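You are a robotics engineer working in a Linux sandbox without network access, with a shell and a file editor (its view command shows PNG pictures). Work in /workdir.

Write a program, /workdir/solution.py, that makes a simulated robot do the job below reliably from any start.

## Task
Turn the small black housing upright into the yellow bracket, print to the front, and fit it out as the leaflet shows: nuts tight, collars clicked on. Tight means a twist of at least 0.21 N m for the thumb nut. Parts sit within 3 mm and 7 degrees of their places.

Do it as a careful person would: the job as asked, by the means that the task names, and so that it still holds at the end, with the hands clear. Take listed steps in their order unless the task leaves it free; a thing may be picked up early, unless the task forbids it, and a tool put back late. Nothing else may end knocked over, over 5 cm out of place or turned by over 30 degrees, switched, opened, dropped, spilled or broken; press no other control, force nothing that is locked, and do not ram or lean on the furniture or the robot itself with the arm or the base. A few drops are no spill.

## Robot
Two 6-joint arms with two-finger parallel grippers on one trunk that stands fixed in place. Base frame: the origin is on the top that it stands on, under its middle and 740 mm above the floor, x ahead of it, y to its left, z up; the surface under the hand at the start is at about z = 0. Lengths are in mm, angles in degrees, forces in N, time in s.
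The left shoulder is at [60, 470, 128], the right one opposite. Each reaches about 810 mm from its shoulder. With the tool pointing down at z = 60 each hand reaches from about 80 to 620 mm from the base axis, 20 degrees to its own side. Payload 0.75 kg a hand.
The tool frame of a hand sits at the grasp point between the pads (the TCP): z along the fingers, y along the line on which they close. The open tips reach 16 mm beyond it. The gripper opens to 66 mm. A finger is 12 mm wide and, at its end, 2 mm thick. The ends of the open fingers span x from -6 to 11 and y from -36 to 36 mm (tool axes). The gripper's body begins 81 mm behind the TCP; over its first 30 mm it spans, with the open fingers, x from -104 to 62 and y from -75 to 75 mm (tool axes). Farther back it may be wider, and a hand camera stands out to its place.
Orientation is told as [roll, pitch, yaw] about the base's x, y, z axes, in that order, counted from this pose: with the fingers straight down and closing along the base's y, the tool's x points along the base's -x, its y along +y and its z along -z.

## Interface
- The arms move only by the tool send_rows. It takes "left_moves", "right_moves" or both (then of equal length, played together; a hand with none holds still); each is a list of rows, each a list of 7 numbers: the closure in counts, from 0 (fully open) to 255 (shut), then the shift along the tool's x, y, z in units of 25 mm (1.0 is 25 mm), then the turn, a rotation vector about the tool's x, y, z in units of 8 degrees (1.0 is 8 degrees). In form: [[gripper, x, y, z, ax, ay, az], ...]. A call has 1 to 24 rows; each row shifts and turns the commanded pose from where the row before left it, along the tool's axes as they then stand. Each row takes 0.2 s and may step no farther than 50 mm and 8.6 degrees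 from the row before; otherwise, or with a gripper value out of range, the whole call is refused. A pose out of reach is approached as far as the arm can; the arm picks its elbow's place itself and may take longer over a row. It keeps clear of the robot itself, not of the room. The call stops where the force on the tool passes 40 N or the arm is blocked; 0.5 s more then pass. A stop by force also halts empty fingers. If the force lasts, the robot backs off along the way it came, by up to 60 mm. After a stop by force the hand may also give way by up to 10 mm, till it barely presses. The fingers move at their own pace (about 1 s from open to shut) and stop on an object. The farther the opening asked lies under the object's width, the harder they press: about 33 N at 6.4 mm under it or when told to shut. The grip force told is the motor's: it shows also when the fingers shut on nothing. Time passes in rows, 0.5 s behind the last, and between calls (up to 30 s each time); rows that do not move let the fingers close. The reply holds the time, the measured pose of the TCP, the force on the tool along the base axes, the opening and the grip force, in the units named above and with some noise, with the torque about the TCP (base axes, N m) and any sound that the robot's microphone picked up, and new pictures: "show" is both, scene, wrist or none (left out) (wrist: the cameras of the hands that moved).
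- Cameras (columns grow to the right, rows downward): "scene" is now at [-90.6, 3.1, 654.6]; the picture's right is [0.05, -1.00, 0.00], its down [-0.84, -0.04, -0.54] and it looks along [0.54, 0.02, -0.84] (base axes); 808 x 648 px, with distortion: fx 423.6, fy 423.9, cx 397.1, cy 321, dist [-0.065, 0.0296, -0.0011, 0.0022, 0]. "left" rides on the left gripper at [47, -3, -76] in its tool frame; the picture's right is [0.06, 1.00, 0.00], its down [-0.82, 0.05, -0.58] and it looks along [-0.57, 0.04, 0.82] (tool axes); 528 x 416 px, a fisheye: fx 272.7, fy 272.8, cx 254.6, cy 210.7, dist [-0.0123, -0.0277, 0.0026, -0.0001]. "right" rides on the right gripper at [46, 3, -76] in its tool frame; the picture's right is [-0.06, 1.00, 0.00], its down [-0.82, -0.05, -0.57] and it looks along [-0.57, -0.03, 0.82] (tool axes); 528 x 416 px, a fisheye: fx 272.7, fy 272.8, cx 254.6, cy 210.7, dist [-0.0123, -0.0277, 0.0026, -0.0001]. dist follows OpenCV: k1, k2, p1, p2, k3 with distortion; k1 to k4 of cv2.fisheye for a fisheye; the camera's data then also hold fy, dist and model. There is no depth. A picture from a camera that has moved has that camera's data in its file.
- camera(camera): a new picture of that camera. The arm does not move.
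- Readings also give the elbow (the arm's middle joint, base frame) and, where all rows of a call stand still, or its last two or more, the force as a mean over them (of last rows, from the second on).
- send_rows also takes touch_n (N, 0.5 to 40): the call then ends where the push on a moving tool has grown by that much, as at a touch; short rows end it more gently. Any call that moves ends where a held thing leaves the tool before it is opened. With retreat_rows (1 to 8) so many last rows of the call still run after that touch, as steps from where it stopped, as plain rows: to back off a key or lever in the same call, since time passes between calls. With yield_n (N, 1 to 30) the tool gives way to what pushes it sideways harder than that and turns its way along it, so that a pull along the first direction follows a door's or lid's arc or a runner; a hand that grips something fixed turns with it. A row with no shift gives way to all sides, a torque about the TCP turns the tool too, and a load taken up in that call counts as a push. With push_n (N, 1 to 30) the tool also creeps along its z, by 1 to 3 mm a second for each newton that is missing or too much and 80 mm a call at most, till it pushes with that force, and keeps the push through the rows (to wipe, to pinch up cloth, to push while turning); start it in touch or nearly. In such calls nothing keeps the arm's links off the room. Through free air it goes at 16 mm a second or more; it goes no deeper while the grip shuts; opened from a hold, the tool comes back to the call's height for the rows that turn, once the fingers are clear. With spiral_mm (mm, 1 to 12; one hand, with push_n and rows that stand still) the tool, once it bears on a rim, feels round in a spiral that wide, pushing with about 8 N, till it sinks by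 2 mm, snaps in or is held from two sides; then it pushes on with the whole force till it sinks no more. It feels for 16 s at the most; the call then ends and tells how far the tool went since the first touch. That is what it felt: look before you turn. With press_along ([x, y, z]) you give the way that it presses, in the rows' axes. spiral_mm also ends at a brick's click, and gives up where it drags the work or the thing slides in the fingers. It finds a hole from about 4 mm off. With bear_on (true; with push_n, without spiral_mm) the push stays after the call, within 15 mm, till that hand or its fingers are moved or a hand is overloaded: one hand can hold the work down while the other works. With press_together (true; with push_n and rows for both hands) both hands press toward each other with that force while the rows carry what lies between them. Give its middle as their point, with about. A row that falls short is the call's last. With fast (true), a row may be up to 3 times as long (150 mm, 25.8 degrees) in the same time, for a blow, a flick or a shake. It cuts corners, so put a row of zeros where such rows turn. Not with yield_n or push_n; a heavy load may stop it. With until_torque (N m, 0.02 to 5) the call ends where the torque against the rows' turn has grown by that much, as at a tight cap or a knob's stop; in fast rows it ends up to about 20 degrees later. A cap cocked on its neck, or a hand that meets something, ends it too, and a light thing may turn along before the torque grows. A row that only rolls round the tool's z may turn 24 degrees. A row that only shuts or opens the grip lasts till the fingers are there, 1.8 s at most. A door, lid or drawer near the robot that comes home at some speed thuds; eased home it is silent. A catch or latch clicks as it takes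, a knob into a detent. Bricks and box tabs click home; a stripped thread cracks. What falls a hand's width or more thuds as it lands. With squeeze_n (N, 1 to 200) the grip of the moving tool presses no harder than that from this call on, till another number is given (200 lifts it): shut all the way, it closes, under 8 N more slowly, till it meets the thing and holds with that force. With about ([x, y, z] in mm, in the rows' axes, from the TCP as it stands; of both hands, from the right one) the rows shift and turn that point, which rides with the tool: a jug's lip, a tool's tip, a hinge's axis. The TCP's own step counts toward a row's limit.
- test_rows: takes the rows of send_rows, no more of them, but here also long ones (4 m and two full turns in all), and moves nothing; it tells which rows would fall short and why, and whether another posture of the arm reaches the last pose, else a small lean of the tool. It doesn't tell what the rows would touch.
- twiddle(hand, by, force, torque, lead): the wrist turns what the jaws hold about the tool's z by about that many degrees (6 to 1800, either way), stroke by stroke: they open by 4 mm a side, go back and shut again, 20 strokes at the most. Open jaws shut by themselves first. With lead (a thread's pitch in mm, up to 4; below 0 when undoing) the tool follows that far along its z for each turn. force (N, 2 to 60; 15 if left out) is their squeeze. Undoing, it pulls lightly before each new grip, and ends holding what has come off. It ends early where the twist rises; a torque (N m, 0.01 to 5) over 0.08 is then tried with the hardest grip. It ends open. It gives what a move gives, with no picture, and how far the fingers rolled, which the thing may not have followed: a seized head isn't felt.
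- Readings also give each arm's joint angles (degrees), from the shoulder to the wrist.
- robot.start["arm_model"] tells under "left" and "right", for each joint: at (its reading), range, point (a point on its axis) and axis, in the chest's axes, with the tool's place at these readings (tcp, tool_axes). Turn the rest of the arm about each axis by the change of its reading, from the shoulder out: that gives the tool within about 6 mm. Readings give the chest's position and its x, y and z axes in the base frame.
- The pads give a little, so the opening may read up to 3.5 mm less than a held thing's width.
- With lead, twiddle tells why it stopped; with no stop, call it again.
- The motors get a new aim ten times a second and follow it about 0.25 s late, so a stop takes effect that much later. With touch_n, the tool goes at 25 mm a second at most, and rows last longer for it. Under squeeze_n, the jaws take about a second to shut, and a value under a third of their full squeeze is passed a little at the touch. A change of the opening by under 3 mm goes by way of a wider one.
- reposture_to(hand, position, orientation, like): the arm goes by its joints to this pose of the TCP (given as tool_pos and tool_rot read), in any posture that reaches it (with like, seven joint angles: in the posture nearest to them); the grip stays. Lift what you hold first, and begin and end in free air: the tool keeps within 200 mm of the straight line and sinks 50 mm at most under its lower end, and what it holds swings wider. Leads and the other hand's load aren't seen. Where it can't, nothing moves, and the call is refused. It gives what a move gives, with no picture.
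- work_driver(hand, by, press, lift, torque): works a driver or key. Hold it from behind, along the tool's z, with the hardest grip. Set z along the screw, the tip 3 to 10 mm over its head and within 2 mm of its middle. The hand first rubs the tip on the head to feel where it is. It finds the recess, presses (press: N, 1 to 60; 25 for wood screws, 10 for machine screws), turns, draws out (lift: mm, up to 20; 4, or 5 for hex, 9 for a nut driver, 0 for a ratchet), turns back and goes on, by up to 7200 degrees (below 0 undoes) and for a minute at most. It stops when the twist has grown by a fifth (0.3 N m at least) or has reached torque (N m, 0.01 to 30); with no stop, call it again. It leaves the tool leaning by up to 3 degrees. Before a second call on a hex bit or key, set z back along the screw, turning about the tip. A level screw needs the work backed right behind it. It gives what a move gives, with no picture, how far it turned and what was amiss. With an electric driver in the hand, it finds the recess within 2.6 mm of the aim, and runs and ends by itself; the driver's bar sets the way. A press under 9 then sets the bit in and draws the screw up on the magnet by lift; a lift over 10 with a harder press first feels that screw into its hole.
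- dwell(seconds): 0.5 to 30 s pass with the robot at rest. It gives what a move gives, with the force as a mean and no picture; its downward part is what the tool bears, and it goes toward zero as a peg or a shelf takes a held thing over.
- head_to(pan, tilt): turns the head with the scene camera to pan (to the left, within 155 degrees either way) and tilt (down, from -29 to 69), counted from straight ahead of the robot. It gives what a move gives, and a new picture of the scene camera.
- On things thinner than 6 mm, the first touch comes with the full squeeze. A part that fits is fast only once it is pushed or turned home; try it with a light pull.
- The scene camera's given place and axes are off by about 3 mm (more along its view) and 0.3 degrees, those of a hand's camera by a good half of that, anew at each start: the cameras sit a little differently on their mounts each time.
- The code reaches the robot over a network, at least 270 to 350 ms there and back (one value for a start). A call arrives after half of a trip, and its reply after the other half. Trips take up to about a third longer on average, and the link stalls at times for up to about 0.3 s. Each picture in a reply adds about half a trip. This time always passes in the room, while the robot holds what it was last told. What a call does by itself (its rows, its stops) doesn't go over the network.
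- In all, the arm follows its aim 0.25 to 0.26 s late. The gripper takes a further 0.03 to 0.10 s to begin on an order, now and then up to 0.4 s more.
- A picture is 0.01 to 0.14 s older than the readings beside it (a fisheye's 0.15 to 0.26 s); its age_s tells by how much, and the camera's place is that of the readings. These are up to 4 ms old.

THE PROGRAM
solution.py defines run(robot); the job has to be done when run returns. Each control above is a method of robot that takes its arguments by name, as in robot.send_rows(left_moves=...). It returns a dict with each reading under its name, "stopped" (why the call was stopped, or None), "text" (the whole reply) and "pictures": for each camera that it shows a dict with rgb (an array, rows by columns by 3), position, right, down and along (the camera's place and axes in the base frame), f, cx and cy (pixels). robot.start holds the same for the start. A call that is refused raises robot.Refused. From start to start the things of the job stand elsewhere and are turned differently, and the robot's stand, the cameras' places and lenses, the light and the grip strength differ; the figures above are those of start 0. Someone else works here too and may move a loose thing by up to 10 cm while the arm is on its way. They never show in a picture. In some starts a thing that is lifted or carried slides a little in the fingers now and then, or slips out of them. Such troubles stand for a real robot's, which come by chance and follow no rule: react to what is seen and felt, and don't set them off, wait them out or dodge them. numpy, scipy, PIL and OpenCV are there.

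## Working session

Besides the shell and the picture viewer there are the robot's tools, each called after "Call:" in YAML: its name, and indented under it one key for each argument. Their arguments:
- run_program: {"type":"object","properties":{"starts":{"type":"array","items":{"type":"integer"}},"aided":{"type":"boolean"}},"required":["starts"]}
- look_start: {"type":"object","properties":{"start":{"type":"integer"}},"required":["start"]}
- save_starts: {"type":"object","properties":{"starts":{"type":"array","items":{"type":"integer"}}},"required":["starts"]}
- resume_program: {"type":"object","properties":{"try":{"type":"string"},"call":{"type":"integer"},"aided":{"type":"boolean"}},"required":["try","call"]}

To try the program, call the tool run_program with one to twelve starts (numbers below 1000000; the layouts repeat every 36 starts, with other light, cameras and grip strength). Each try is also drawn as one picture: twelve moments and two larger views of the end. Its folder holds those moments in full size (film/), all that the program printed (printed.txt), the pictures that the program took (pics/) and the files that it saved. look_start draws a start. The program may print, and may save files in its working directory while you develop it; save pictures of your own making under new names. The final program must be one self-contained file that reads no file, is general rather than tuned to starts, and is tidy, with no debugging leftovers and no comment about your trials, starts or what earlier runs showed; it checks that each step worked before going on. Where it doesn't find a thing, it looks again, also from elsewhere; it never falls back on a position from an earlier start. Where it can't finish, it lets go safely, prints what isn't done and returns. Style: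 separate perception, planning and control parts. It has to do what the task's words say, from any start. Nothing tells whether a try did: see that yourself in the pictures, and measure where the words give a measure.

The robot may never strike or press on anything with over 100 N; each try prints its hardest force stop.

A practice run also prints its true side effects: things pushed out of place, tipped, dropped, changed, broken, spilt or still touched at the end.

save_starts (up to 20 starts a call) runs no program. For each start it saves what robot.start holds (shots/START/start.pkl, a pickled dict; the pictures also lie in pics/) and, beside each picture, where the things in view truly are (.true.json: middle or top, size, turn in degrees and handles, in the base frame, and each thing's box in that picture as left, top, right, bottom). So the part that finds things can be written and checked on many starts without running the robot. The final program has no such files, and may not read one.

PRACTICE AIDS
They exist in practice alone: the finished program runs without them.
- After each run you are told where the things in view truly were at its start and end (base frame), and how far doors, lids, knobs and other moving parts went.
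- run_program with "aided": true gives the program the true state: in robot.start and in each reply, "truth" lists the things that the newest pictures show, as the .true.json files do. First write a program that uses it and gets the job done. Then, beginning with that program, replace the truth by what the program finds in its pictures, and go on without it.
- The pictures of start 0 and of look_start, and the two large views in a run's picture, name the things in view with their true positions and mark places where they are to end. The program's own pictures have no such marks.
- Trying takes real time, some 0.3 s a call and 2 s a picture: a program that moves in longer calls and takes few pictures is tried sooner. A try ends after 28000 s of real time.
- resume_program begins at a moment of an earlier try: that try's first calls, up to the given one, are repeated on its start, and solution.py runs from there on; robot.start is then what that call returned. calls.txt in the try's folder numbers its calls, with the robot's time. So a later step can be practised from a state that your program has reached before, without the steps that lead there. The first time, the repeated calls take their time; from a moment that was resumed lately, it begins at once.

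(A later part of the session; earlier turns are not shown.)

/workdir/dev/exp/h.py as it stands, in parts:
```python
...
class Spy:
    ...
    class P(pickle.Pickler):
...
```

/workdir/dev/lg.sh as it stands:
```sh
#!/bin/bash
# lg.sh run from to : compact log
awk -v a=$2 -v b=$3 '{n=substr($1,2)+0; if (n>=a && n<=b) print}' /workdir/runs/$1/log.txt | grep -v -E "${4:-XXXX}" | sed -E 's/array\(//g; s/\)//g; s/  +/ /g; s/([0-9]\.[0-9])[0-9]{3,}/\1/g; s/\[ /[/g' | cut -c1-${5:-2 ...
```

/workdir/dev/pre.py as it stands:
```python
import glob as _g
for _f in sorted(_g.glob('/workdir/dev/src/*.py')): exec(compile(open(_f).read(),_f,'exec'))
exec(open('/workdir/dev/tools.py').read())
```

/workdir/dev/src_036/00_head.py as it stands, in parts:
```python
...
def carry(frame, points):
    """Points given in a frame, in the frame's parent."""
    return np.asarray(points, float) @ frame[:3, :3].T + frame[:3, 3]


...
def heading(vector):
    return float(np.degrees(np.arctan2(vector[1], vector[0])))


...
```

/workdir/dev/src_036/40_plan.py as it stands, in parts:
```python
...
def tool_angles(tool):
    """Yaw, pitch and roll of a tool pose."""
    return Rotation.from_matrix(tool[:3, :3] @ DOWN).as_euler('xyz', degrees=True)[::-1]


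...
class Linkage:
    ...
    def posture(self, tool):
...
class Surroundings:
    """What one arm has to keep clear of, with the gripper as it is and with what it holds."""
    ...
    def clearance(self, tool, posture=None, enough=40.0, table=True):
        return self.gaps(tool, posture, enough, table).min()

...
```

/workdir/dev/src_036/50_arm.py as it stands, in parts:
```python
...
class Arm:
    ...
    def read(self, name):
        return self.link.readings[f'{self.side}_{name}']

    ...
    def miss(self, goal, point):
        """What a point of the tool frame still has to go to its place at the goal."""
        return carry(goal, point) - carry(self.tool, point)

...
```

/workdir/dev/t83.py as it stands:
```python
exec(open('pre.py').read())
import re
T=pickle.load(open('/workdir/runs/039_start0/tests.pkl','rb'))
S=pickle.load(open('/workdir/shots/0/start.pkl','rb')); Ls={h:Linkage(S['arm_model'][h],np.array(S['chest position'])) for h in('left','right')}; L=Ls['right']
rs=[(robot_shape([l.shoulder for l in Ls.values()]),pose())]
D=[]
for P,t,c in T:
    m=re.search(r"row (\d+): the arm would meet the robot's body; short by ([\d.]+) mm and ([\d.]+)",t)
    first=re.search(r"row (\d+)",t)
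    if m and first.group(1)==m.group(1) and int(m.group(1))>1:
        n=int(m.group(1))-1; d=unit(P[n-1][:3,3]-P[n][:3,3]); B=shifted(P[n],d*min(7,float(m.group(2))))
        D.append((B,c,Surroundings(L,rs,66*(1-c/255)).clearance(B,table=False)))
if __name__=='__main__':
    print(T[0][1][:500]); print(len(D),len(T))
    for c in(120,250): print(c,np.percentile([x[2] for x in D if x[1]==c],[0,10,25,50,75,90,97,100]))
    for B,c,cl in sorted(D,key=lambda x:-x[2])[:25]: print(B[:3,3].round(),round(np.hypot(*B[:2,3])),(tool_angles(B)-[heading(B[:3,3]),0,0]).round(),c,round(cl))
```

```bash
cd /workdir/dev; cat > t84.py <<'EOF'
exec(open('t83.py').read().split("if __name__")[0])
from scipy.optimize import least_squares
G=np.array([(4, 30, 6), (4, -30, 6), (-3, 31, -92), (-3, -31, -92)],float)
PTS=np.array([carry(B,G) for B,_,_ in D]); R=np.array([0,0,37,37.])
def seg(P,a,b):
    t=np.clip((P-a)@(b-a)/((b-a)@(b-a)),0,1); return np.linalg.norm(P-a-t[...,None]*(b-a),axis=-1)
def m1(x): return (seg(PTS,np.array([x[0],0,x[1]]),np.array([x[2],0,x[3]]))-R-x[4]).min(1)
def m2(x): return np.minimum((np.linalg.norm(PTS-[x[0],0,x[1]],axis=-1)-R-x[2]).min(1),(seg(PTS,np.array([x[3],0,85.]),np.array([x[4],0,600.]))-R-x[5]).min(1))
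for m,x0 in((m1,[0,30,0,80,75]),(m1,[0,30,-130,600,70]),(m2,[0,40,80,-4,-131,50])):
    r=least_squares(m,x0,loss='cauchy',f_scale=2); e=m(r.x); print(r.x,np.percentile(e,[0,5,25,50,75,95,100]))
for i in np.argsort(-e)[:12]: B=D[i][0]; print(B[:3,3].round(),(tool_angles(B)-[heading(B[:3,3]),0,0]).round(),round(e[i]),'clear',round(D[i][2]),'wrist',L.posture(B).points[3].round())
EOF
python3 t84.py
```

```text
[  8.28   7.06 -15.    60.1   64.26] [-21.22 -12.45  -2.61   1.92  18.13  49.85 103.43]
[ 2.95e+01  3.37e+01 -5.57e+07  1.14e+08  3.82e+01] [-30.48 -15.01  -4.19   1.03   9.24  49.34  68.06]
[  -2.93   42.2    67.1    -5.6  -126.7    28.74] [-23.6  -13.44  -2.82   0.62   6.28  47.83  67.5 ]
[ -54. -134.   66.] [182.   0.   0.] 68 clear 3 wrist [ -54. -134.  266.]
[123. -52. 144.] [176.  22.   0.] 62 clear -2 wrist [ 55. -18. 329.]
[-111. -144.   94.] [180.  22.   0.] 61 clear -1 wrist [-66. -85. 279.]
[165. -40. 139.] [171.  47.   0.] 59 clear 4 wrist [ 29.  16. 274.]
[  -9. -131.   66.] [205.  -0.   0.] 58 clear 2 wrist [  -8. -132.  266.]
[-112. -143.   18.] [182.  19.   0.] 58 clear 3 wrist [-73. -90. 207.]
[ 59. -77. 146.] [196.   1.   0.] 58 clear -6 wrist [ 57. -75. 346.]
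[ 67. -59. 146.] [191.   0.   0.] 56 clear -8 wrist [ 67. -59. 346.]
[ -95. -117.  146.] [181.   0.   0.] 56 clear -4 wrist [ -95. -117.  346.]
[  27. -125.   46.] [186.   0.   0.] 55 clear 1 wrist [  27. -125.  246.]
[ -47. -129.  146.] [220.   0.   0.] 52 clear 3 wrist [ -47. -129.  346.]
[ 100. -160.   17.] [174.  26.   0.] 52 clear -4 wrist [ 60. -80. 196.]
```

```bash
cd /workdir/dev; cat >> t84.py <<'EOF'
CL=np.array([d[2] for d in D]); sel=CL>1
def m3(x,P=PTS[sel]):
    r=np.hypot(P[...,0]-x[0],P[...,1]); return (np.hypot(np.maximum(0,r-x[3]),P[...,2]-x[1])-R-x[2]).min(1)
r=least_squares(m3,[0,40,65,3],loss='cauchy',f_scale=1.5); e=m3(r.x); print(sel.sum(),r.x,np.percentile(e,[0,5,25,50,75,95,100]))
for x in (r.x,[0,42,67,0],[0,42,69,0]):
    ea=m3(x,PTS); miss=(CL>1)&(ea>2); print(x,'refused but thought free',miss.sum(),CL[miss].round(),ea[miss].round(),'over-cautious',np.percentile(ea,[0,2,5,10,25]))
EOF
python3 t84.py | tail -7
```

```text
[  -3.37 -169.9   654.86 -554.25] refused but thought free 43 [19.  4. 11.  4. 13.  3. 12.  4.  2.  9.  4. 22.  3.  5.  2.  9. 12.  5. 10.  2.  4.  2. 15.  6.  4.  4.  3.  3.  1.  2.  3. 12. 11.  6.  3.  4.  4.  5.  4.  3.  5. 11.
 12.] [ 3.  7.  2.  3.  4. 90.  3.  3.  4.  5.  6.  6. 47.  3. 52.  4.  5. 53.  3. 57.  3. 19.  2.  2.  6.  5. 78. 63. 59. 44.  5.  5. 33.  4. 89. 60.  3.  2.  4. 52.  4.  2.
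  3.] over-cautious [-22.3  -12.91  -8.81  -5.96  -1.97]
[0, 42, 67, 0] refused but thought free 51 [ 5.  4.  2.  5.  3. 11.  4.  2.  4. 22.  6.  3.  5.  2. 10.  9. 12.  3.  5.  2.  4.  2.  2.  5. 15.  6.  3.  4.  4.  3.  3.  1. 11.  2.  4.  3. 12. 11. 23.  3.  4.  4.
 19.  5.  9.  3.  3. 10.  5. 13. 13.] [ 4.  4.  3.  3. 91.  5.  3.  5.  6. 34.  6. 44.  4. 48.  2.  8.  2.  3. 48. 60.  4.  3. 41.  2.  6.  8.  3.  7.  3. 80. 59. 64.  7. 40. 18.  4.  4. 48.  9. 90. 81.  3.
 10.  8. 11. 47.  5.  5.  4.  5.  7.] over-cautious [-23.98 -14.17 -10.28  -7.32  -2.67]
[0, 42, 69, 0] refused but thought free 36 [ 3. 11.  2.  4. 22.  6.  3.  5.  2.  9.  5.  2.  4.  2. 15.  6.  4.  3.  3.  1. 11.  2.  4.  3. 11. 23.  3.  4. 19.  5.  9.  3.  3. 10. 13. 13.] [89.  3.  3.  4. 32.  4. 42.  2. 46.  6. 46. 58.  2. 39.  4.  6.  5. 78. 57. 62.  5. 38. 16.  2. 46.  7. 88. 79.  8.  6.  9. 45.  3.  3.  3.  5.] over-cautious [-25.98 -16.17 -12.28  -9.32  -4.67]
```

```bash
cd /workdir/dev; cat > t85.py <<'EOF'
exec(open('t83.py').read().split("if __name__")[0])
for w in (50,60,66):
    A=Surroundings(L,rs,w); print(w,np.percentile([A.clearance(B,table=False) for B,_,_ in D],[0,10,25,50,75,90,97,100]))
EOF
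python3 t85.py; ./lg.sh 036_start290 285 300 'patch|edges|silh' 250
```

```text
50 [-26.23  -9.31  -6.54  -3.24   0.34   2.47   5.63  13.31]
60 [-26.23  -9.4   -6.69  -4.2   -2.02   1.09   3.92   9.54]
66 [-26.23  -9.73  -7.27  -5.08  -2.67   0.85   3.27   8.59]
[287] TIGHT 0.4 2201.5
[289] localise 0.99 153 [-0.3 0.1 -0.1 0.1 -0.1 0. ]
[289] in place 0.64 52 [-0.3 0.1 -0.1 -0.1 0.1 0. ]
[289] TASK fit the left thumb nut t 653.9 cpu 151
[291] SURVEY collar[465. -354.] collar[352. -404.] mb nut[146. -377.] spring[365. 348.] spout[59. -115.] spout[379. -327.] slider[414. 325.] [567.9 22.7]
[291] PLAN left thumb nut [145.9 -377.3 0. ] [('right', [45., 12., -0.], [170., 20., 0.], 11, ('left', [-75., -12., 0.], [304.1, 56.3, 80.1], 6]
[294] localise 1.0 74 [-0.1 0.1 0.1 0.5 -0.2 -0.2]
[294] measure thumb nut [-1.1 0.2 0.2 0. -0. -0. ]
[295] ! right hand out of reach, approached as far as the arm can: row 2 (row 2: the arm would meet the robot's body; short by 4.0 mm and 0.0 degrees
[296] closed 49.4 [-0.7 0.3 -15.8 0.1 0.2 0.2]
[296] TROUBLE fit the left thumb nut the fingers did not get hold of the thumb nut 
[300] SURVEY collar[465. -354.] collar[352. -404.] mb nut[146. -377.] spring[365. 348.] spout[59. -115.] spout[377. -325.] slider[414. 325.] [567.9 22.7]
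[300] PLAN left thumb nut [146.3 -377. 0.2] [('right', [45., 32., 0.], [304.1, 56.3, 80.1], 41]
```

```bash
cd /workdir/dev && wc -l src/*.py && cat b.sh final.sh && cat src/45_choose.py
```

```text
    84 src/00_head.py
   120 src/10_shapes.py
   194 src/15_things.py
   234 src/20_vision.py
    56 src/25_locate.py
   248 src/27_survey.py
    63 src/30_calib.py
   210 src/40_plan.py
   224 src/45_choose.py
   231 src/47_bench.py
   342 src/50_arm.py
   433 src/60_job.py
  2439 total
#!/bin/bash
cd /workdir/dev; cat src/*.py exp/h.py "$@" > /workdir/solution.py; python3 -m py_compile /workdir/solution.py
#!/bin/bash
# tidy build: no harness, no log/keep lines
cd /workdir/dev; cat src/*.py | grep -v -E '^\s*(log|keep)\(' | python3 -c "
import sys,re
s=sys.stdin.read(); s=re.sub(r'\n{4,}','\n\n\n',s).rstrip()+'\n'; sys.stdout.write(s)" > ${1:-/workdir/solution.py}; python3 -m py_compile ${1:-/workdir/solution.py}
def pointing(target, yaw, pitch, point=TIP):
    """The tool pose that brings a point of the tool frame to a target."""
    rotation = tool_rotation(yaw, pitch)
    return pose(np.asarray(target) - rotation @ point, rotation)


def leaning(tool, pivot, toward, angle):
    return nudge(np.r_[0, 0, 0, angle * np.cross(UP, toward)], pivot) @ tool


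# Pitches of a grasp in the thing's frame, each with the effort that it costs. For fitting, the flatter the
# camera looks, the worse it aims.
ANY_PITCH = {0: 0, -12: 0.5, 12: 1, 22: 3, -22: 3.5, 32: 6, -32: 8, 42: 12, -42: 14, -50: 20}
FITTING_PITCH = {0: 0, 12: 0.5, -12: 1.5, 22: 3, 32: 10, -22: 9, -32: 24}
TURNING_PITCH = {-48: 0, 48: 2, -40: 2, 40: 4, -55: 4, 55: 4}
LYING_PITCH = {90: 0, -90: 0, 78: 2, -78: 2}
HEAD_DOWN_PITCH = {180 - pitch: effort for pitch, effort in TURNING_PITCH.items()}


def level_yaws(kind, frame):
    """The yaws of a grasp, in the frame of a thing, at which the fingers close along a level line."""
    yaw = heading(frame[2]) if abs(frame[2, 2]) < 0.9 else 0
    return range(0, 360, 15) if Thing(kind, frame).spins_freely else (yaw, yaw + 180)


def grasps(kind, frame, pitches):
    """The ways to grip a thing in a pose: their effort, their yaw and the tool's pose in its frame."""
    beyond = min(7, (kind.height - kind.grip[2]) / 2)  # how far the tips reach past the point that the pads press on
    point = kind.grip + beyond * UP
    if pitches is LYING_PITCH:
        point, beyond = kind.lying_grip or kind.middle, 4
    elif kind.round and pitches in (TURNING_PITCH, HEAD_DOWN_PITCH):
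        point, beyond = UP * (max(kind.grip[2], 9) if pitches is TURNING_PITCH else kind.height - 9), 4
    along = {0: 0, -20: 4, -38: 6} if kind is CLAMP and pitches is ANY_PITCH else {0: 0}
    for pitch, shift, yaw in itertools.product(pitches, along, level_yaws(kind, frame)):
        yield pitches[pitch] + along[shift], yaw, pointing(np.add(point, [shift, 0, 0]), yaw, pitch, TIP - beyond * UP)


def too_flat(tool):
    return angle_between(tool[:3, 2], -UP) > 57


def pick_up_lift(kind, tool):
    """How far a hand has to rise for what it has gripped to hang free."""
    return max(30.0, kind.swing + 10 - carry(tool, TIP)[2])


def approach_effort(around, tool, lift):
    """How awkward it is to come down to a tool pose from `lift` above it; infinite if it cannot be done."""
    tools = [shifted(tool, height * UP) for height in np.linspace(0, lift, 2 + int(lift / 80))]
    postures = [around.linkage.posture(each) for each in tools]
    slack = min(posture.slack for posture in postures)
    if slack < 4 or too_flat(tool):
        return np.inf
    clear = min(around.clearance(each, posture, 14, table=False) for each, posture in zip(tools, postures))
    if clear < 0:
        return np.inf
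    *_, roll, bend, twist = np.abs(postures[0].joints)
    reach = np.hypot(*(tool[:3, 3] - around.linkage.shoulder)[:2])
    return (30 / (clear + 1) + 0.4 * max(0, 25 - slack) + 0.12 * max(0, reach - 610)
            + 0.03 * roll + 0.02 * twist + 0.4 * max(0, 35 - bend))


@dataclass
class Transfer:
    side: str
    grasp: np.ndarray  # the tool's pose in the thing's frame
    goal: np.ndarray   # the thing's pose at the end
    effort: float


def total_effort(plan):
    return sum(transfer.effort + 8 for transfer in plan)


class Chooser:
    """Picks the arm and the grasp that take a thing from one pose to another, shunning tool poses that have failed."""

    def __init__(self, linkages, bodies, kind, failed=()):
        self.kind, self.failed = kind, failed
        self.around = {(side, extra): Surroundings(linkage, bodies, min(FULL_OPENING, kind.width + extra))
                       for side, linkage in linkages.items() for extra in (8, 18)}
        self.known = {}

    def effort(self, side, tool, lift=None):
        """How awkward a tool pose is, to pick the thing up or, coming down by `lift`, to put it down."""
        key = (side, lift, *np.round(tool[:3].ravel(), 1))
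            rise = lift or max(45, pick_up_lift(self.kind, tool))
            self.known[key] = approach_effort(self.around[side, 8 if lift else 18], tool, rise)
            if not lift and self.known[key] > 25:
                self.known[key] = min(self.known[key], 15 + approach_effort(self.around[side, 8], tool, rise))
            for step in (difference(tool, failed) for hand, failed in self.failed if hand == side):
                self.known[key] += 30 * np.exp(-np.sum((step / [25, 25, 100, 20, 20, 35]) ** 2))

    def best(self, start, goal, pitches, lift):
        """The easiest transfer, or None."""
        spins = level_yaws(self.kind, goal) if self.kind.round else (0,)
        best = Transfer('', pose(), goal, np.inf)
        for side, (base, yaw, grasp) in itertools.product(('left', 'right'), grasps(self.kind, start, pitches)):
            if base < best.effort and (effort := base + self.effort(side, start @ grasp)) < best.effort:
                for end in (goal @ pose(rotation=turn((spin - yaw * self.kind.round) * UP)) for spin in spins):
                    if (total := effort + self.effort(side, end @ grasp, lift)) < best.effort:
                        best = Transfer(side, grasp, end, total)
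        return best if best.side else None

    def easiest(self, frame, pitches, lift=None):
        """The least effort of getting at a thing in a pose, and the arm for it."""
        return min((base + self.effort(side, frame @ grasp, lift), side)
                   for side in ('left', 'right') for base, _, grasp in grasps(self.kind, frame, pitches))

    def spots(self, ends, sides):
        """Free places on the table, the handiest first for a way between two ends and for the arms that serve them."""
        grid = np.array([(x, y, 12.0) for x in range(30, 500, 20) for y in range(-400, 401, 20)])
        around = self.around[sides[0], 8]
        room, headroom = around.room(grid) - self.kind.radius, around.room(grid + 108 * UP)
        cost = 0.3 * np.maximum(0, 50 - room) + 0.15 * np.maximum(0, 120 - headroom)
        cost += 0.01 * sum(np.linalg.norm(grid - end[:3, 3], axis=1) for end in ends)
        for side, easy in zip(sides, (540, 480)):
            reach = np.linalg.norm(grid[:, :2] - self.around[side, 8].linkage.shoulder[:2], axis=1)
            cost += 0.1 * np.maximum(0, reach - easy) + 0.1 * np.maximum(0, 270 - reach)
        cost[room < 18] = np.inf
        for _ in range(12):
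            if np.isfinite(cost.min()):
                best = grid[np.argmin(cost)]
                cost[np.linalg.norm(grid - best, axis=1) < 45] = np.inf
                yield best

    def stops(self, spot, rest):
        """The poses in which the thing can rest on a spot."""
        thing = Thing(self.kind, self.kind.resting(rest, spot))
        return [thing.pose] if thing.spins_freely else [thing.turned(yaw).pose for yaw in range(0, 360, 30)]

    def plan(self, start, goal, pitches, lift):
        """The first transfers toward the goal: one if that does, else two with a stop on the table, or none.

        A thing that lies is stood up at the stop; one that stands on its head is laid on its side first.
        """
        upright, head_down = start[2, 2] > 0.9, start[2, 2] < -0.9
        direct = self.best(start, goal, pitches, lift) if upright else None
        if direct and direct.effort < 28:
            return [direct]
        plans = [[direct]] if direct else []
        first_pitches = ANY_PITCH if upright else HEAD_DOWN_PITCH if head_down else TURNING_PITCH
        efforts, sides = zip(self.easiest(start, first_pitches), self.easiest(goal, pitches, lift))
        for spot in self.spots((start, goal), sides) if np.isfinite(efforts).all() else ():
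            for stop in self.stops(spot, LYING if head_down else STANDING):
                onward = (pose(spot * [1, 1, 0]), TURNING_PITCH, 30) if head_down else (goal, pitches, lift)
                second = self.best(stop, *onward)
                if first := second and self.best(start, stop, first_pitches, 30):
                    plans.append([first, second])
            if len(plans) > 2:
                break
        return min(plans, key=total_effort, default=[])

    def plan_shifting(self, start, goal, pitches, lift):
        """The transfers for a thing that cannot be stood up where it lies: the first moves it as it lies."""
        thing, (effort, side) = Thing(self.kind, start), self.easiest(start, LYING_PITCH)
        for spot in self.spots((start, goal), (side, side)) if np.isfinite(effort) else ():
            for yaw in (0, 45, -45, 90, -90, 180):
                stop = shifted(thing.turned(yaw).pose, (spot - thing.middle) * [1, 1, 0])
                if self.around[side, 8].room(carry(stop, self.kind.shape.points)).min() > 15:
                    first = self.best(start, stop, LYING_PITCH, 30)
                    if rest := first and self.plan(stop, goal, pitches, lift):
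                        return [first, *rest]
        return []

    def ways_down(self, side, tool, in_hand):
        """Poses on the table in which a hand can leave what it holds; aslant, if that has turned far in the fingers."""
        attitudes = [tool_rotation(0, pitch) @ in_hand[:3, :3] for pitch in range(-54, 55, 2)]
        attitudes.sort(key=self.kind.unsteadiness)
        for attitude, spot in itertools.product(attitudes, itertools.islice(self.spots([tool], (side, side)), 5)):
            thing = Thing(self.kind, self.kind.resting(tuple(turn_vector(attitude)), spot))
            effort, yaw = min((self.effort(side, thing.turned(yaw).pose @ inverse(in_hand), 30), yaw)
                              for yaw in range(0, 360, 20))
            if effort < 30:
                yield thing.turned(yaw).pose


def plan_push(linkages, bodies, thing):
    """The arm and the tool poses between which its shut fingers push a part into the open; None if they cannot.

    It is rather pushed toward the middle of the table, and in a way in which it does not roll.
    """
    outline, rolls = carry(thing.pose, thing.kind.shape.points), thing.kind.round and not thing.spins_freely
    room, inward = Surroundings(None, bodies, 0).room, unit([220, 0, 0] - thing.middle)
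    ways = [np.array([x, y, 0]) for x, y in arc(0, 0, 1, count=24)]
    ways = [way for way in ways if min(room(outline + run * way).min() for run in (15, 30, 50)) > min(3, room(outline).min())]
    ways.sort(key=lambda way: -min(45, room(outline + 50 * way).min()) - 8 * way @ inward
              - 15 * rolls * abs(way @ thing.pose[:3, 2]))
    around = {side: (Surroundings(linkage, bodies + [thing.body], 0), Surroundings(linkage, bodies, 0))
              for side, linkage in linkages.items()}
    for way in ways:
        behind = thing.middle + (np.min((outline - thing.middle) @ way) - 14) * way
        for pitch, yaw, side in itertools.product((0, 20, -20, 40, -40), range(0, 360, 30), around):
            start = pointing([*behind[:2], 4], heading(way) + yaw, pitch)
            (before, after), end = around[side], shifted(start, 62 * way)
            if approach_effort(before, start, 45) < 25 and approach_effort(after, end, 45) < 25:
                if after.passable(start, path := leg(start, end, step=6), [1] * len(path)):
                    return side, start, end
    return None


def plan_strokes(surroundings, grip, outward):
    """The tool pose from which the last joint can turn a nut farthest, and by how much.

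    The hand leans `outward` where the housing leaves too little room.
    """
    options = []
    for lean in (0, 3, 5, 7):
        tools = [leaning(pointing(grip, yaw, 0, FINGER_TIP * UP), grip, outward, lean) for yaw in range(360, 0, -6)]
        postures = [surroundings.linkage.posture(tool) for tool in tools]
        free = [posture.slack > 3 and surroundings.clearance(posture.tool, posture, 5) > 2 for posture in postures]
        for first in np.flatnonzero(free):
            count = 0
            while count < 28 and free[(first + count + 1) % 60]:
                count += 1
            middle = postures[first].joints[5] + 3 * count
            if count > 3:
                options.append((6 * count - 5 * lean - 0.01 * abs(middle), first, tools[first], 6.0 * count))
    return max(options, key=lambda option: option[:2])[2:] if options else (None, 0.0)
```

```bash
cd /workdir/dev && cat src/47_bench.py
```

```text
@dataclass(eq=False)
class Step:
    """One part to be fitted."""
    name: str
    kind: Kind
    place: np.ndarray         # the pose in which the hand leaves it, in the frame of its base
    entry: float              # how far above that it first meets what it goes into or onto
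    within: float             # how near it has to get before the hand may let go
    base: str = ''            # the step whose part it goes into or onto, if not the bracket
    snug: bool = False        # whether it has so little play that it has to be tipped in
    point: tuple = (0, 0, 0)  # the point of the part that has to be lined up best
    aside: tuple = (0, 0, 0)  # how far the part keeps to the side, in its own frame, until it is nearly down
    sinks: float = 0.0        # how far it goes on down after the hand has left it
    pitches: dict = field(default_factory=lambda: FITTING_PITCH)


def assembly_steps():
    """The leaflet's steps in their order."""
    sides = (('right', -1), ('left', 1))
    towers = (('short', SHORT_MOUTH), ('tall', TALL_MOUTH))
    yield Step('housing', HOUSING, pose(POCKET_FLOOR * UP), entry=WALL_TOP - POCKET_FLOOR, within=4,
               pitches={-10: 0, 0: 1, -20: 2, 10: 3, -30: 5})
    for name, s in sides:
        place = pose([0, s * (STUD_Y - CLAMP_HOLE + 0.5), PEDESTAL_TOP], turn(90 * s * UP))
        yield Step(f'{name} toe clamp', CLAMP, place, entry=STUD_TOP - PEDESTAL_TOP, within=2,
                   point=(CLAMP_HOLE, 0, 0), aside=(6, 0, 0))
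    for name, s in sides:
        yield Step(f'{name} thumb nut', NUT, pose([0, s * STUD_Y, STUD_TOP - 9.5]), entry=9.5, within=3)
    in_tower = partial(Step, base='housing', snug=True)
    yield in_tower('spring', SPRING, pose(TALL_MOUTH - 32 * UP), entry=32, within=12, sinks=41.5)
    yield in_tower('slider', SLIDER, pose(TALL_MOUTH - 7.5 * UP), entry=7.5, within=3.5, sinks=21.5)
    for name, mouth in towers:
        yield in_tower(f'{name} spout', SPOUT, pose(mouth - 14 * UP), entry=14, within=4)
    for name, _ in towers:
        yield Step(f'{name} collar', COLLAR, pose(2 * UP), entry=48, within=8, base=f'{name} spout', point=(0, 0, 17))


class Bench:
    """What is known of the things on the table, and what is still to be done with them."""

    def __init__(self, linkages):
        self.linkages = linkages
        self.fixtures = [(robot_shape([linkage.shoulder for linkage in linkages.values()]), pose())]
        self.steps = list(assembly_steps())
        self.bracket = self.leaflet = None
        self.loose = []
        self.fitted = {}
        self.presumed = None  # a part that has left the hand near its place, but has not been seen there yet
        self.failed = []      # arms and tool poses that have led to trouble
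        self.disproved = []   # parts that the scene camera showed, but a hand's camera did not
        self.lost = {}        # for a kind, where the last part that went missing was
        self.fallen = set()   # kinds of which a part may have fallen, and so may rest in any way

    @property
    def placed(self):
        return [thing for thing in (*self.fitted.values(), self.presumed) if thing]

    @property
    def to_do(self):
        return [step for step in self.steps if step.name not in self.fitted]

    def parts(self, kind):
        return [thing for thing in self.loose if thing.kind is kind]

    def lacks(self, kind):
        return len(self.parts(kind)) < sum(step.kind is kind for step in self.to_do)

    def clutter(self, *without):
        return [thing.body for thing in self.loose + self.placed if thing not in without]

    def bodies(self, *without):
        return self.fixtures + [thing.body for thing in (self.bracket, self.leaflet) if thing] + self.clutter(*without)

    def room(self, points):
        return Surroundings(None, self.bodies(), 0).room(points)

    def goal(self, step):
        return self.fitted.get(step.base, self.bracket).pose @ step.place

    def take_in(self, picture):
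        """Finds the things in a scene picture; those that it cannot show stay where they were. Returns its top view."""
        view = TopView(picture, self.fixtures + [thing.body for thing in self.placed], self.disproved)
        if not self.bracket:
            self.bracket = find_bracket(view)
        if self.bracket:
            view.cover(self.bracket.body)
        self.leaflet, = view.find([LEAFLET], [self.leaflet] if self.leaflet else []) or [self.leaflet]
        if self.leaflet:
            view.cover(self.leaflet.body)
        for colour in ('black', 'orange', 'yellow', 'green', 'grey'):
            known = [thing for thing in self.loose if thing.kind.colour == colour]
            hidden = [thing for thing in known if view.visible_share(thing) < 0.8]
            for thing in hidden:
                view.cover(thing.body)
            wanted = [step.kind for step in self.to_do if step.kind.colour == colour]
            found = view.find(wanted, [thing for thing in known if thing not in hidden])
            self.loose = [thing for thing in self.loose if thing not in known]
            self.loose += [thing for thing in found if self.room([thing.middle])[0] > 2]
            for thing in hidden:
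                self.loose += [thing] * self.lacks(thing.kind)
            self.lost.update((thing.kind, thing.middle) for thing in known if not any(map(thing.resembles, self.loose)))
        return view

    def find_wall(self, picture):
        """Takes it that a wall stands right behind the table."""
        self.fixtures[1:] = [(wall_shape(TopView(picture, self.fixtures[:1]).far_edge()), pose())]

    def search_in(self, picture, own):
        """Takes in the missing parts that a hand's picture shows beyond doubt. Returns a view of what it shows well."""
        view = TopView(picture, self.bodies() + own)
        inner = cv2.erode(view.free, np.ones((21, 21)))
        for kind in filter(self.lacks, PARTS):
            for thing in view.find([kind] * 3):
                others = self.bodies() + own
                guesses = silhouettes(picture, thing, others, kind.rests * (kind in self.fallen))
                seen = by_edges(picture, guesses, others, 5, 0.35)
                self.loose += [seen] if seen and self.lacks(kind) else []
        view.free = inner
        return view

    def note_fall(self, kind, place):
        self.fallen.add(kind)
        self.lost[kind] = place

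    def put_back(self, thing):
        """Notes a part that a hand has left on the table. One that was left aslant has to be found anew."""
        if min(thing.kind.slant(thing.pose[:3, :3], rest) for rest in thing.kind.rests) > 3:
            self.note_fall(thing.kind, thing.middle)
        else:
            self.loose.append(thing)

    def disprove(self, thing):
        self.loose.remove(thing)
        self.disproved.append(thing)
        self.lost[thing.kind] = thing.middle

    def chooser(self, thing, more=()):
        return Chooser(self.linkages, self.bodies(thing) + list(more), thing.kind, self.failed)

    def transfers(self, thing, step):
        chooser, job = self.chooser(thing), (thing.pose, self.goal(step), step.pitches, step.entry + 24)
        return chooser.plan(*job) or chooser.plan_shifting(*job)

    def plan(self, step):
        """The loose part that is easiest to bring to a step's place, and the transfers for it."""
        for _ in range(5):
            options = [(thing, plan) for thing in self.parts(step.kind) if (plan := self.transfers(thing, step))]
            thing, plan = min(options, default=(None, []), key=lambda option: total_effort(option[1]))
            if not plan or self.can_carry(thing, plan[0], step.entry + 24 if len(plan) == 1 else 26):
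                break
            self.failed.append((plan[0].side, thing.pose @ plan[0].grasp))
        return thing, plan

    def can_carry(self, thing, transfer, lift):
        """Whether there is a route for a transfer."""
        load = thing.kind.shape, inverse(transfer.grasp)
        around = Surroundings(self.linkages[transfer.side], self.bodies(thing), thing.kind.width, load)
        start, end = thing.pose @ transfer.grasp, transfer.goal @ transfer.grasp
        return bool(plan_route(around, shifted(start, pick_up_lift(thing.kind, start) * UP), shifted(end, lift * UP)))

    def plan_clearing(self):
        """A part that the upright housing would put out of reach, and a transfer that takes it elsewhere first."""
        housing = [(HOUSING.shape, self.goal(self.steps[0]))]
        for thing in self.loose:
            now, later = self.chooser(thing), self.chooser(thing, housing)
            if thing.kind is HOUSING or thing.pose[2, 2] <= 0.9 or later.easiest(thing.pose, ANY_PITCH)[0] <= 40:
                continue
            side = now.easiest(thing.pose, ANY_PITCH)[1]
            for spot in later.spots([thing.pose], (side, side)):
                for stop in later.stops(spot, STANDING):
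                    handy = later.easiest(stop, ANY_PITCH)[0] < 12
                    if transfer := handy and now.best(thing.pose, stop, ANY_PITCH, 30):
                        return thing, transfer
        return None, None

    def opening_for(self, side, thing, tool):
        """How wide the fingers can be to come down around a thing."""
        for opening in thing.kind.width + np.array([20, 14, 8]):
            if Surroundings(self.linkages[side], self.bodies(), opening).clearance(tool, enough=4, table=False) > 2.5:
                break
        return opening

    def plan_turning(self, nut, grip):
        """The arm that is to turn a nut, the nearer one if it can, with the first pose and the angle of a stroke."""
        outward = unit((grip - self.bracket.middle) * [1, 1, 0])
        for side in sorted(self.linkages, key=lambda side: -self.linkages[side].shoulder @ outward):
            around = Surroundings(self.linkages[side], self.bodies(nut), NUT.width + 10)
            start, stroke = plan_strokes(around, grip, outward)
            if stroke:
                return side, start, stroke
        return None, None, 0.0

    def views_of(self, target):
        """Arms and tool poses from which a hand's camera sees a point, the steepest first."""
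        bodies = self.bodies()
        around = {side: Surroundings(linkage, bodies, FULL_OPENING) for side, linkage in self.linkages.items()}
        for pitch, yaw, side in itertools.product((15, -10, 35, -30), (0, 45, -45, 90, -90, 135, -135, 180), around):
            view = pointing(target, yaw, pitch, CAMERA + 200 * SIGHT)
            eye = carry(view, CAMERA)
            if (around[side].linkage.posture(view).slack > 8 and around[side].clearance(view) > 20
                    and around[side].room(np.linspace(eye, target, 16)[:-3]).min() > 5):
                yield side, view

    def hiding_places(self, view):
        """Points of the table that a top view does not show."""
        grid = np.array([(x, y, 10.0) for x in range(-120, 640, 20) for y in range(-540, 541, 20)])
        return grid[~view.shows(grid) & (self.room(grid) > 12)]

    def likeliest(self, places, kind):
        """Where to look first for a missing part: amid many hiding places, and near where it was lost."""
        crowd = (cdist(places, places) < 70).sum(1)
        distance = np.linalg.norm(places - self.lost.get(kind, self.bracket.middle), axis=1)
        return places[np.argmax(np.minimum(crowd, 20) - 0.05 * distance)]


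def parking_pose(linkage):
    """Out of the scene camera's and the other arm's way."""
    return pose(linkage.shoulder + [240, 0, 130], DOWN)


def calibration_views(surroundings, bracket):
    """Tool poses from which the hand's camera sees the bracket in different ways."""
    shoulder = surroundings.linkage.shoulder
    side, ahead = np.sign(shoulder[1]), heading(bracket.middle - shoulder)
    for yaw, pitch, back, along in ((0, -20, 170, 30), (55, -15, 120, 60), (-40, -35, 110, 0), (0, 0, 100, 80),
                                    (-60, 0, 110, 90), (30, -30, 150, 30), (-20, -25, 130, 70), (20, -10, 140, 90)):
        view = pointing(carry(bracket.pose, [0, along * side, 50]), ahead + yaw * side, pitch, TIP + [0, 0, back])
        if surroundings.linkage.posture(view).slack > 5 and surroundings.clearance(view) > 30:
            yield view
```

```bash
cd /workdir/dev && cat src/50_arm.py
```

```text
# ======================================================================================
# Control: one arm
# ======================================================================================

# The twist is read with the wrist's friction in it, so these lie well above the 0.21 N m that a nut needs.
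TWIST_WANTED, TWIST_ENOUGH = 0.41, 0.32


def joint_play(posture):
    """How far friction holds each joint back from its aim; the shoulder's grows with the reach."""
    reach = np.hypot(*(posture.points[3] - posture.points[0])[:2])
    return np.array([0.13, 0.3 + 0.0017 * reach, 0.38, 0.18, 0.2, 0.18])


def closure_for(opening):
    return 255 * (1 - np.clip(opening / FULL_OPENING, 0, 1))


class Trouble(Exception):
    """A step did not go as planned."""


class Mishap(Trouble):
    """A part may have fallen or been knocked over."""

    def __init__(self, kind, tool, message):
        super().__init__(message)
        self.kind, self.place = kind, tool[:3, 3]


class Link:
    """The robot's controls and its newest readings."""

    def __init__(self, robot):
        self.robot = robot
        self.readings = robot.start
        self.clicks = 0  # catches that were heard to take, less those heard to let go

    def call(self, control, **arguments):
        try:
            reply = getattr(self.robot, control)(**arguments)
        except self.robot.Refused as refusal:
            raise Trouble(f'{control} was refused: {refusal}') from refusal
        heard = reply.get('heard') or ''
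        self.clicks += heard.count('snap') - heard.count('pop')
        if 'left_tool_pos' in reply:
            self.readings = reply
        return reply

    def picture(self, camera):
        return Picture(self.call('camera', camera=camera)['pictures'][camera])


class Arm:
    """Moves one hand. `aim` is what the motors are told, `reading` what they tell, `tool` where the hand truly is."""

    def __init__(self, link, side):
        start = link.readings
        self.link, self.side = link, side
        self.linkage = Linkage(start['arm_model'][side], np.array(start['chest position']))
        self.error = PoseError(self.linkage)
        self.aim = self.reading
        self.told_mount = inverse(self.reading) @ Picture(start['pictures'][side]).pose
        self.mount = self.told_mount
        self.mount_doubt = np.diag([2.5, 2.5, 2.5, 0.1, 0.1, 0.1]) ** 2
        self.closure = 0.0
        self.held = None
        self.in_hand = self.as_gripped = None
        self.parked = False

    def read(self, name):
        return self.link.readings[f'{self.side}_{name}']

    @property
    def reading(self):
        return pose(self.read('tool_pos'), tool_rotation(*self.read('tool_rot')[::-1]))

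    @property
    def tool(self):
        return self.error.true(self.reading)

    @property
    def opening(self):
        return self.read('width')

    @property
    def twist(self):
        """The torque with which the hand turns what it holds."""
        return float(-np.dot(self.read('torque'), self.reading[:3, 2]))

    def send(self, rows, **options):
        """Sends shifts and turns along the tool's axes. Tells whether they all ran."""
        for first in range(0, len(rows), 24):
            batch = rows[first:first + 24]
            moves = [[float(value) for value in (self.closure, *row[:3] / 25, *row[3:] / 8)] for row in batch]
            reply = self.link.call('send_rows', **{f'{self.side}_moves': moves}, **options)
            short = reply['stopped'] or 'out of reach' in reply['text']
            for row in batch:
                self.aim = self.reading if short else self.aim @ pose(row[:3], turn(row[3:]))
            if self.held and ('left the tool' in reply['text'] or self.opening < self.held.kind.width - 9):
                kind, self.held = self.held.kind, None
                raise Mishap(kind, self.tool, f'the {kind.name} has slipped out of the fingers')
            if short:
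                return False
        return True

    def play(self, aims, rest=0, **options):
        """Sends aims, and then some rows at rest. Tells whether they all ran."""
        rows, last = [], self.aim
        for aim in aims:
            step = difference(aim, last)
            count = int(np.ceil(max(np.linalg.norm(step[:3]) / 48, np.linalg.norm(step[3:]) / 8.4, 0.1)))
            for _ in range(count):
                rows.append((step.reshape(2, 3) @ last[:3, :3]).ravel() / count)
                last = displaced(last, step / count)
        return self.send(rows + [np.zeros(6)] * rest, **options)

    def lead(self, posture):
        """By how much each joint's aim is ahead of it."""
        play = joint_play(posture)
        return np.clip(wrapped(self.linkage.posture(self.aim).joints - posture.joints), -play, play)

    def follow(self, path, touching=False):
        """Moves along true poses, leading each joint by as much as its friction holds it back."""
        posture = self.linkage.posture(self.reading)
        lead, run, aims = self.lead(posture), np.zeros(6), []
        for tool in path:
            before, posture = posture, self.linkage.posture(self.linkage.kept_off_foot(self.error.reading(tool)))
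            play, step = joint_play(posture), posture.joints - before.joints
            lead, run = np.clip(lead + play * step / 0.06, -play, play), np.clip(run + step, -1.5, 1.5)
            aims.append(posture.bent(lead))
        arrived = self.play(aims, rest=1)
        if arrived and not touching:
            # In free air a joint trails by its play at most; the rest is gravity's, and is left out of the aim.
            posture = self.linkage.posture(self.reading)
            self.aim = posture.bent(np.where(np.abs(run) == 1.5, lead, self.lead(posture)))
        return arrived

    def relax(self):
        """Aims at where the hand is, so that it neither creeps nor presses."""
        self.play(leg(self.aim, self.reading, step=6))

    def sparing_shoulder(self, goal, point):
        """The goal, leaned a little about a point where that saves the shoulder from turning back through its play."""
        now = self.linkage.posture(self.reading)
        way = np.sign(np.round(self.lead(now)[1]))
        for angle in sorted(np.arange(-3, 3.1, 0.25), key=abs):
            leaned = nudge(np.r_[0, 0, 0, angle * now.axes[1]], carry(goal, point)) @ goal
            if way * (self.linkage.posture(self.error.reading(leaned)).joints[1] - now.joints[1]) >= 0:
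                return leaned
        return goal

    def lower(self, goal, heights, point=TIP, touching=False):
        """Comes down toward a goal in stages, each making up for the last one's miss. Tells whether they all ran."""
        for height in heights:
            stage = self.sparing_shoulder(shifted(goal, height * UP), point)
            if not self.follow(leg(self.tool, stage, step=16), touching):
                return False
            log('   lower', height, -self.miss(shifted(goal, height * UP), point), turn_vector(goal[:3, :3].T @ self.tool[:3, :3]))
        return True

    def come_down(self, goal, point=TIP):
        """Brings the open fingers down around something, anew if they miss. Tells whether they are near enough."""
        for _ in range(3):
            free = self.lower(goal, (12, 4), point)
            for _ in range(2):
                if free and np.linalg.norm(self.miss(goal, point)) > 1.8 and self.miss(goal, point)[2] < 1.5:
                    free = self.lower(goal, [0], point)
            if not free or np.linalg.norm(self.miss(goal, point)) < 3:
                break
        self.relax()
        return np.linalg.norm(self.miss(goal, point) - 1.5 * UP) < 5.5

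    def rise(self, height):
        self.follow(leg(self.tool, shifted(self.tool, height * UP), step=12))

    def miss(self, goal, point):
        """What a point of the tool frame still has to go to its place at the goal."""
        return carry(goal, point) - carry(self.tool, point)

    def bear(self, aims=(), rest=0, force=2.5):
        """Follows aims, or rests, while it sinks slowly until it bears on something. Returns how far it sank."""
        before = self.linkage.posture(self.reading)
        complete = self.play(aims, rest, push_n=force, press_along=[float(value) for value in -self.tool[2, :3]])
        after = self.linkage.posture(self.reading)
        sunk, turned = (before.tool - after.tool)[2, 3], after.joints - before.joints
        if complete:
            # The aim has crept down by an amount that is not told, but a joint that has turned trails it by its play.
            self.aim = shifted(self.aim, -sunk * UP)
            lead = np.where(np.abs(turned) > 0.3, np.sign(turned) * joint_play(after), self.lead(after))
            self.aim[2, 3] = after.bent(lead)[2, 3]
        return sunk

    def sink(self, depth):
        """Sinks by a depth, or as far as it can."""
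        while depth > 0:
            rows = int(np.clip(1.6 * depth, 6, 24))
            sunk = self.bear(rest=rows)
            if sunk < 0.25 * rows:
                return
            depth -= sunk

    def feel_in(self, goal, point, within, hops, twist):
        """Lowers a part to a goal step by step; where it is held up, it hops and tries a little aside.

        `hops` are the numbers of the places to try, along a spiral. The arm is soft, so a step that is held up presses
        only lightly. Tells whether the part has got there.
        """
        for count, hop in enumerate((0, *hops)):
            aside = 0.8 * np.sqrt(hop) * np.array([np.cos(2.4 * hop), np.sin(2.4 * hop), 0])
            aim = nudge(np.r_[aside, 0, 0, twist * np.sin(1.7 * hop)], carry(goal, point)) @ goal
            if count:
                self.follow(leg(self.tool, shifted(aim, (4 - self.miss(goal, point)[2]) * UP)))
            height, drop = -self.miss(goal, point)[2], 4.0
            while True:
                wanted = max(height - drop, -2.0)
                self.lower(aim, [wanted], point, touching=True)
                before, height = height, -self.miss(goal, point)[2]
                log('feel', hop, -self.miss(goal, point), 'F', self.read('force'))
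                if height < 0.5 or before - height < 0.35 * (before - wanted):
                    break
                drop = min(drop + 1.5, 8.0)
            if height <= within:
                break
        self.relax()
        return height <= within

    def tip_in(self, mouth, offset, depth, lean=9.0):
        """Gets the held part into a close bore: tipped, its low edge dips in and leads it as it slides across.

        `mouth` is the pose in which it stands upright in the mouth of the bore, `offset` how far aside of that it
        is to pass, and `depth` how far it can be sure to sink while tipped. Tells whether it has gone in.
        """
        tool, end, pivot = mouth @ inverse(self.in_hand), self.in_hand[:3, 3], mouth[:3, 3]
        ahead = unit(tool[:3, 0] * [1, 1, 0])
        ahead = max((ahead, -ahead),
                    key=lambda way: min(15, self.linkage.posture(leaning(tool, pivot, way, lean)).slack))
        aside = np.cross(UP, ahead)
        self.lower(shifted(leaning(tool, pivot, ahead, lean), offset * aside - 5 * ahead), (10, 4), end)
        self.sink(6)
        for _ in range(7):
            log('tip', offset, -self.miss(tool, end) @ np.c_[ahead, aside, UP], 'F', self.read('force'))
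            if self.miss(tool, end)[2] > depth or self.miss(tool, end) @ ahead < -4:
                break
            self.bear([shifted(self.aim, 0.35 * k * ahead + 3 * np.sin(k * np.pi / 4) * aside) for k in range(1, 9)])
        log('tipped', offset, -self.miss(tool, end) @ np.c_[ahead, aside, UP], 'F', self.read('force'))
        inside = self.miss(tool, end)[2] > 2.8
        self.relax()
        if inside:
            self.bear([leaning(self.aim, carry(self.aim, end), ahead, -lean * k / 5) for k in range(1, 6)])
        return inside

    def click_on(self, clicks):
        """Presses the held part down, harder and harder, until the count of clicks is reached. Tells whether it is."""
        if self.link.clicks < clicks:
            self.sink(6)
        for _ in range(9):
            if self.link.clicks >= clicks or self.read('force')[2] > 20:
                break
            self.play([shifted(self.aim, -2.5 * UP)], rest=3)
            log('   press', self.tool[:3, 3], self.read('force'))
        self.relax()
        return self.link.clicks >= clicks

    def roll(self, opening, angle, pace=24.0, **options):
        """Sets the fingers, then turns the last joint alone. Tells whether it turned all the way."""
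        self.closure = closure_for(opening)
        count = int(abs(angle) // pace) + 1
        return self.send([np.zeros(6)] + [np.r_[0, 0, 0, angle / count * UP]] * count, **options)

    def tighten(self, room):
        """Turns the nut in small steps, on over its knurls, until it is tight. Returns the greatest twist."""
        most = 0.0
        for count in range(int(room / 3)):
            self.play([self.aim @ pose(rotation=turn(3 * UP))], rest=2)
            most = max(most, self.twist)
            log('   tighten', round(self.twist, 2), self.opening)
            if most > TWIST_WANTED or count > 3 and most < 0.12 or self.opening < NUT.width / 2:
                break
        self.relax()
        return most

    def set_fingers(self, opening):
        self.closure = closure_for(opening)
        self.play([], rest=1)

    def take(self, thing, grip):
        """Notes that the fingers have shut on a point of a thing, which has drawn that into their middle."""
        self.held, self.in_hand = thing, inverse(self.tool) @ thing.pose
        self.in_hand[1, 3] -= carry(self.in_hand, grip)[1]
        self.as_gripped = self.in_hand

    def let_go(self):
        """Opens a little and draws the fingers off the held thing."""
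        thing, self.held = Thing(self.held.kind, self.tool @ self.in_hand), None
        self.relax()
        self.set_fingers(thing.kind.width + 10)
        self.rise(thing.top - carry(self.tool, TIP)[2] + 22)

    def look(self):
        """A picture of the hand's camera, placed where the camera is believed to be."""
        picture = self.link.picture(self.side)
        picture.reading = picture.pose @ inverse(self.told_mount)
        self.place_camera(picture)
        return picture

    def place_camera(self, picture):
        picture.tool = self.error.true(picture.reading)
        picture.pose = picture.tool @ self.mount

    def own_bodies(self, picture):
        """The fingers and what they hold."""
        bodies = [(finger_shape(self.opening), picture.tool)]
        return bodies + ([(self.held.kind.shape, picture.tool @ self.in_hand)] if self.held else [])

    def calibrate_mount(self, picture):
        """Finds the camera's place on the gripper from where it sees the open fingers."""
        picture.pose = self.mount
        fit = fit_fingers(picture, self.opening, self.mount_doubt)
        if fit.score > 0.6:
            self.mount = inverse(fit.motion) @ self.mount
            self.mount_doubt = np.linalg.inv(np.linalg.inv(self.mount_doubt) + fit.information)
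        self.place_camera(picture)
        return fit

    def localise(self, picture, fixed, others):
        """Learns where the hand is from the fixed bodies in its picture."""
        doubt = self.error.doubt(picture.reading)
        blur = np.sqrt(np.trace(doubt[:3, :3])) * 1.5 + np.sqrt(np.trace(doubt[3:, 3:])) * 5
        search, reaches = int(np.clip(2 * blur, 8, 64)), (10, 6, 4, 2.5) if blur > 8 else (5, 3, 2)
        for roll in (0, 6, -6, 12, -12) if blur > 20 else (0,):
            fit = fit_edges(picture, fixed, others + self.own_bodies(picture), picture.tool[:3, 3],
                            4 * doubt + np.diag([1, 1, 1, 0.1, 0.1, 0.1]), search, reaches,
                            start=np.r_[0, 0, 0, roll * picture.pose[:3, 2]])
            if fit.score > 0.5 and fit.count > 40:
                self.error.learn(picture.reading, fit.information, -fit.evidence, [0.15, 0.15, 0.15, 0.05, 0.05, 0.05])
                self.place_camera(picture)
                break
        log('localise', round(fit.score, 2), fit.count, fit.step)
        return fit
```

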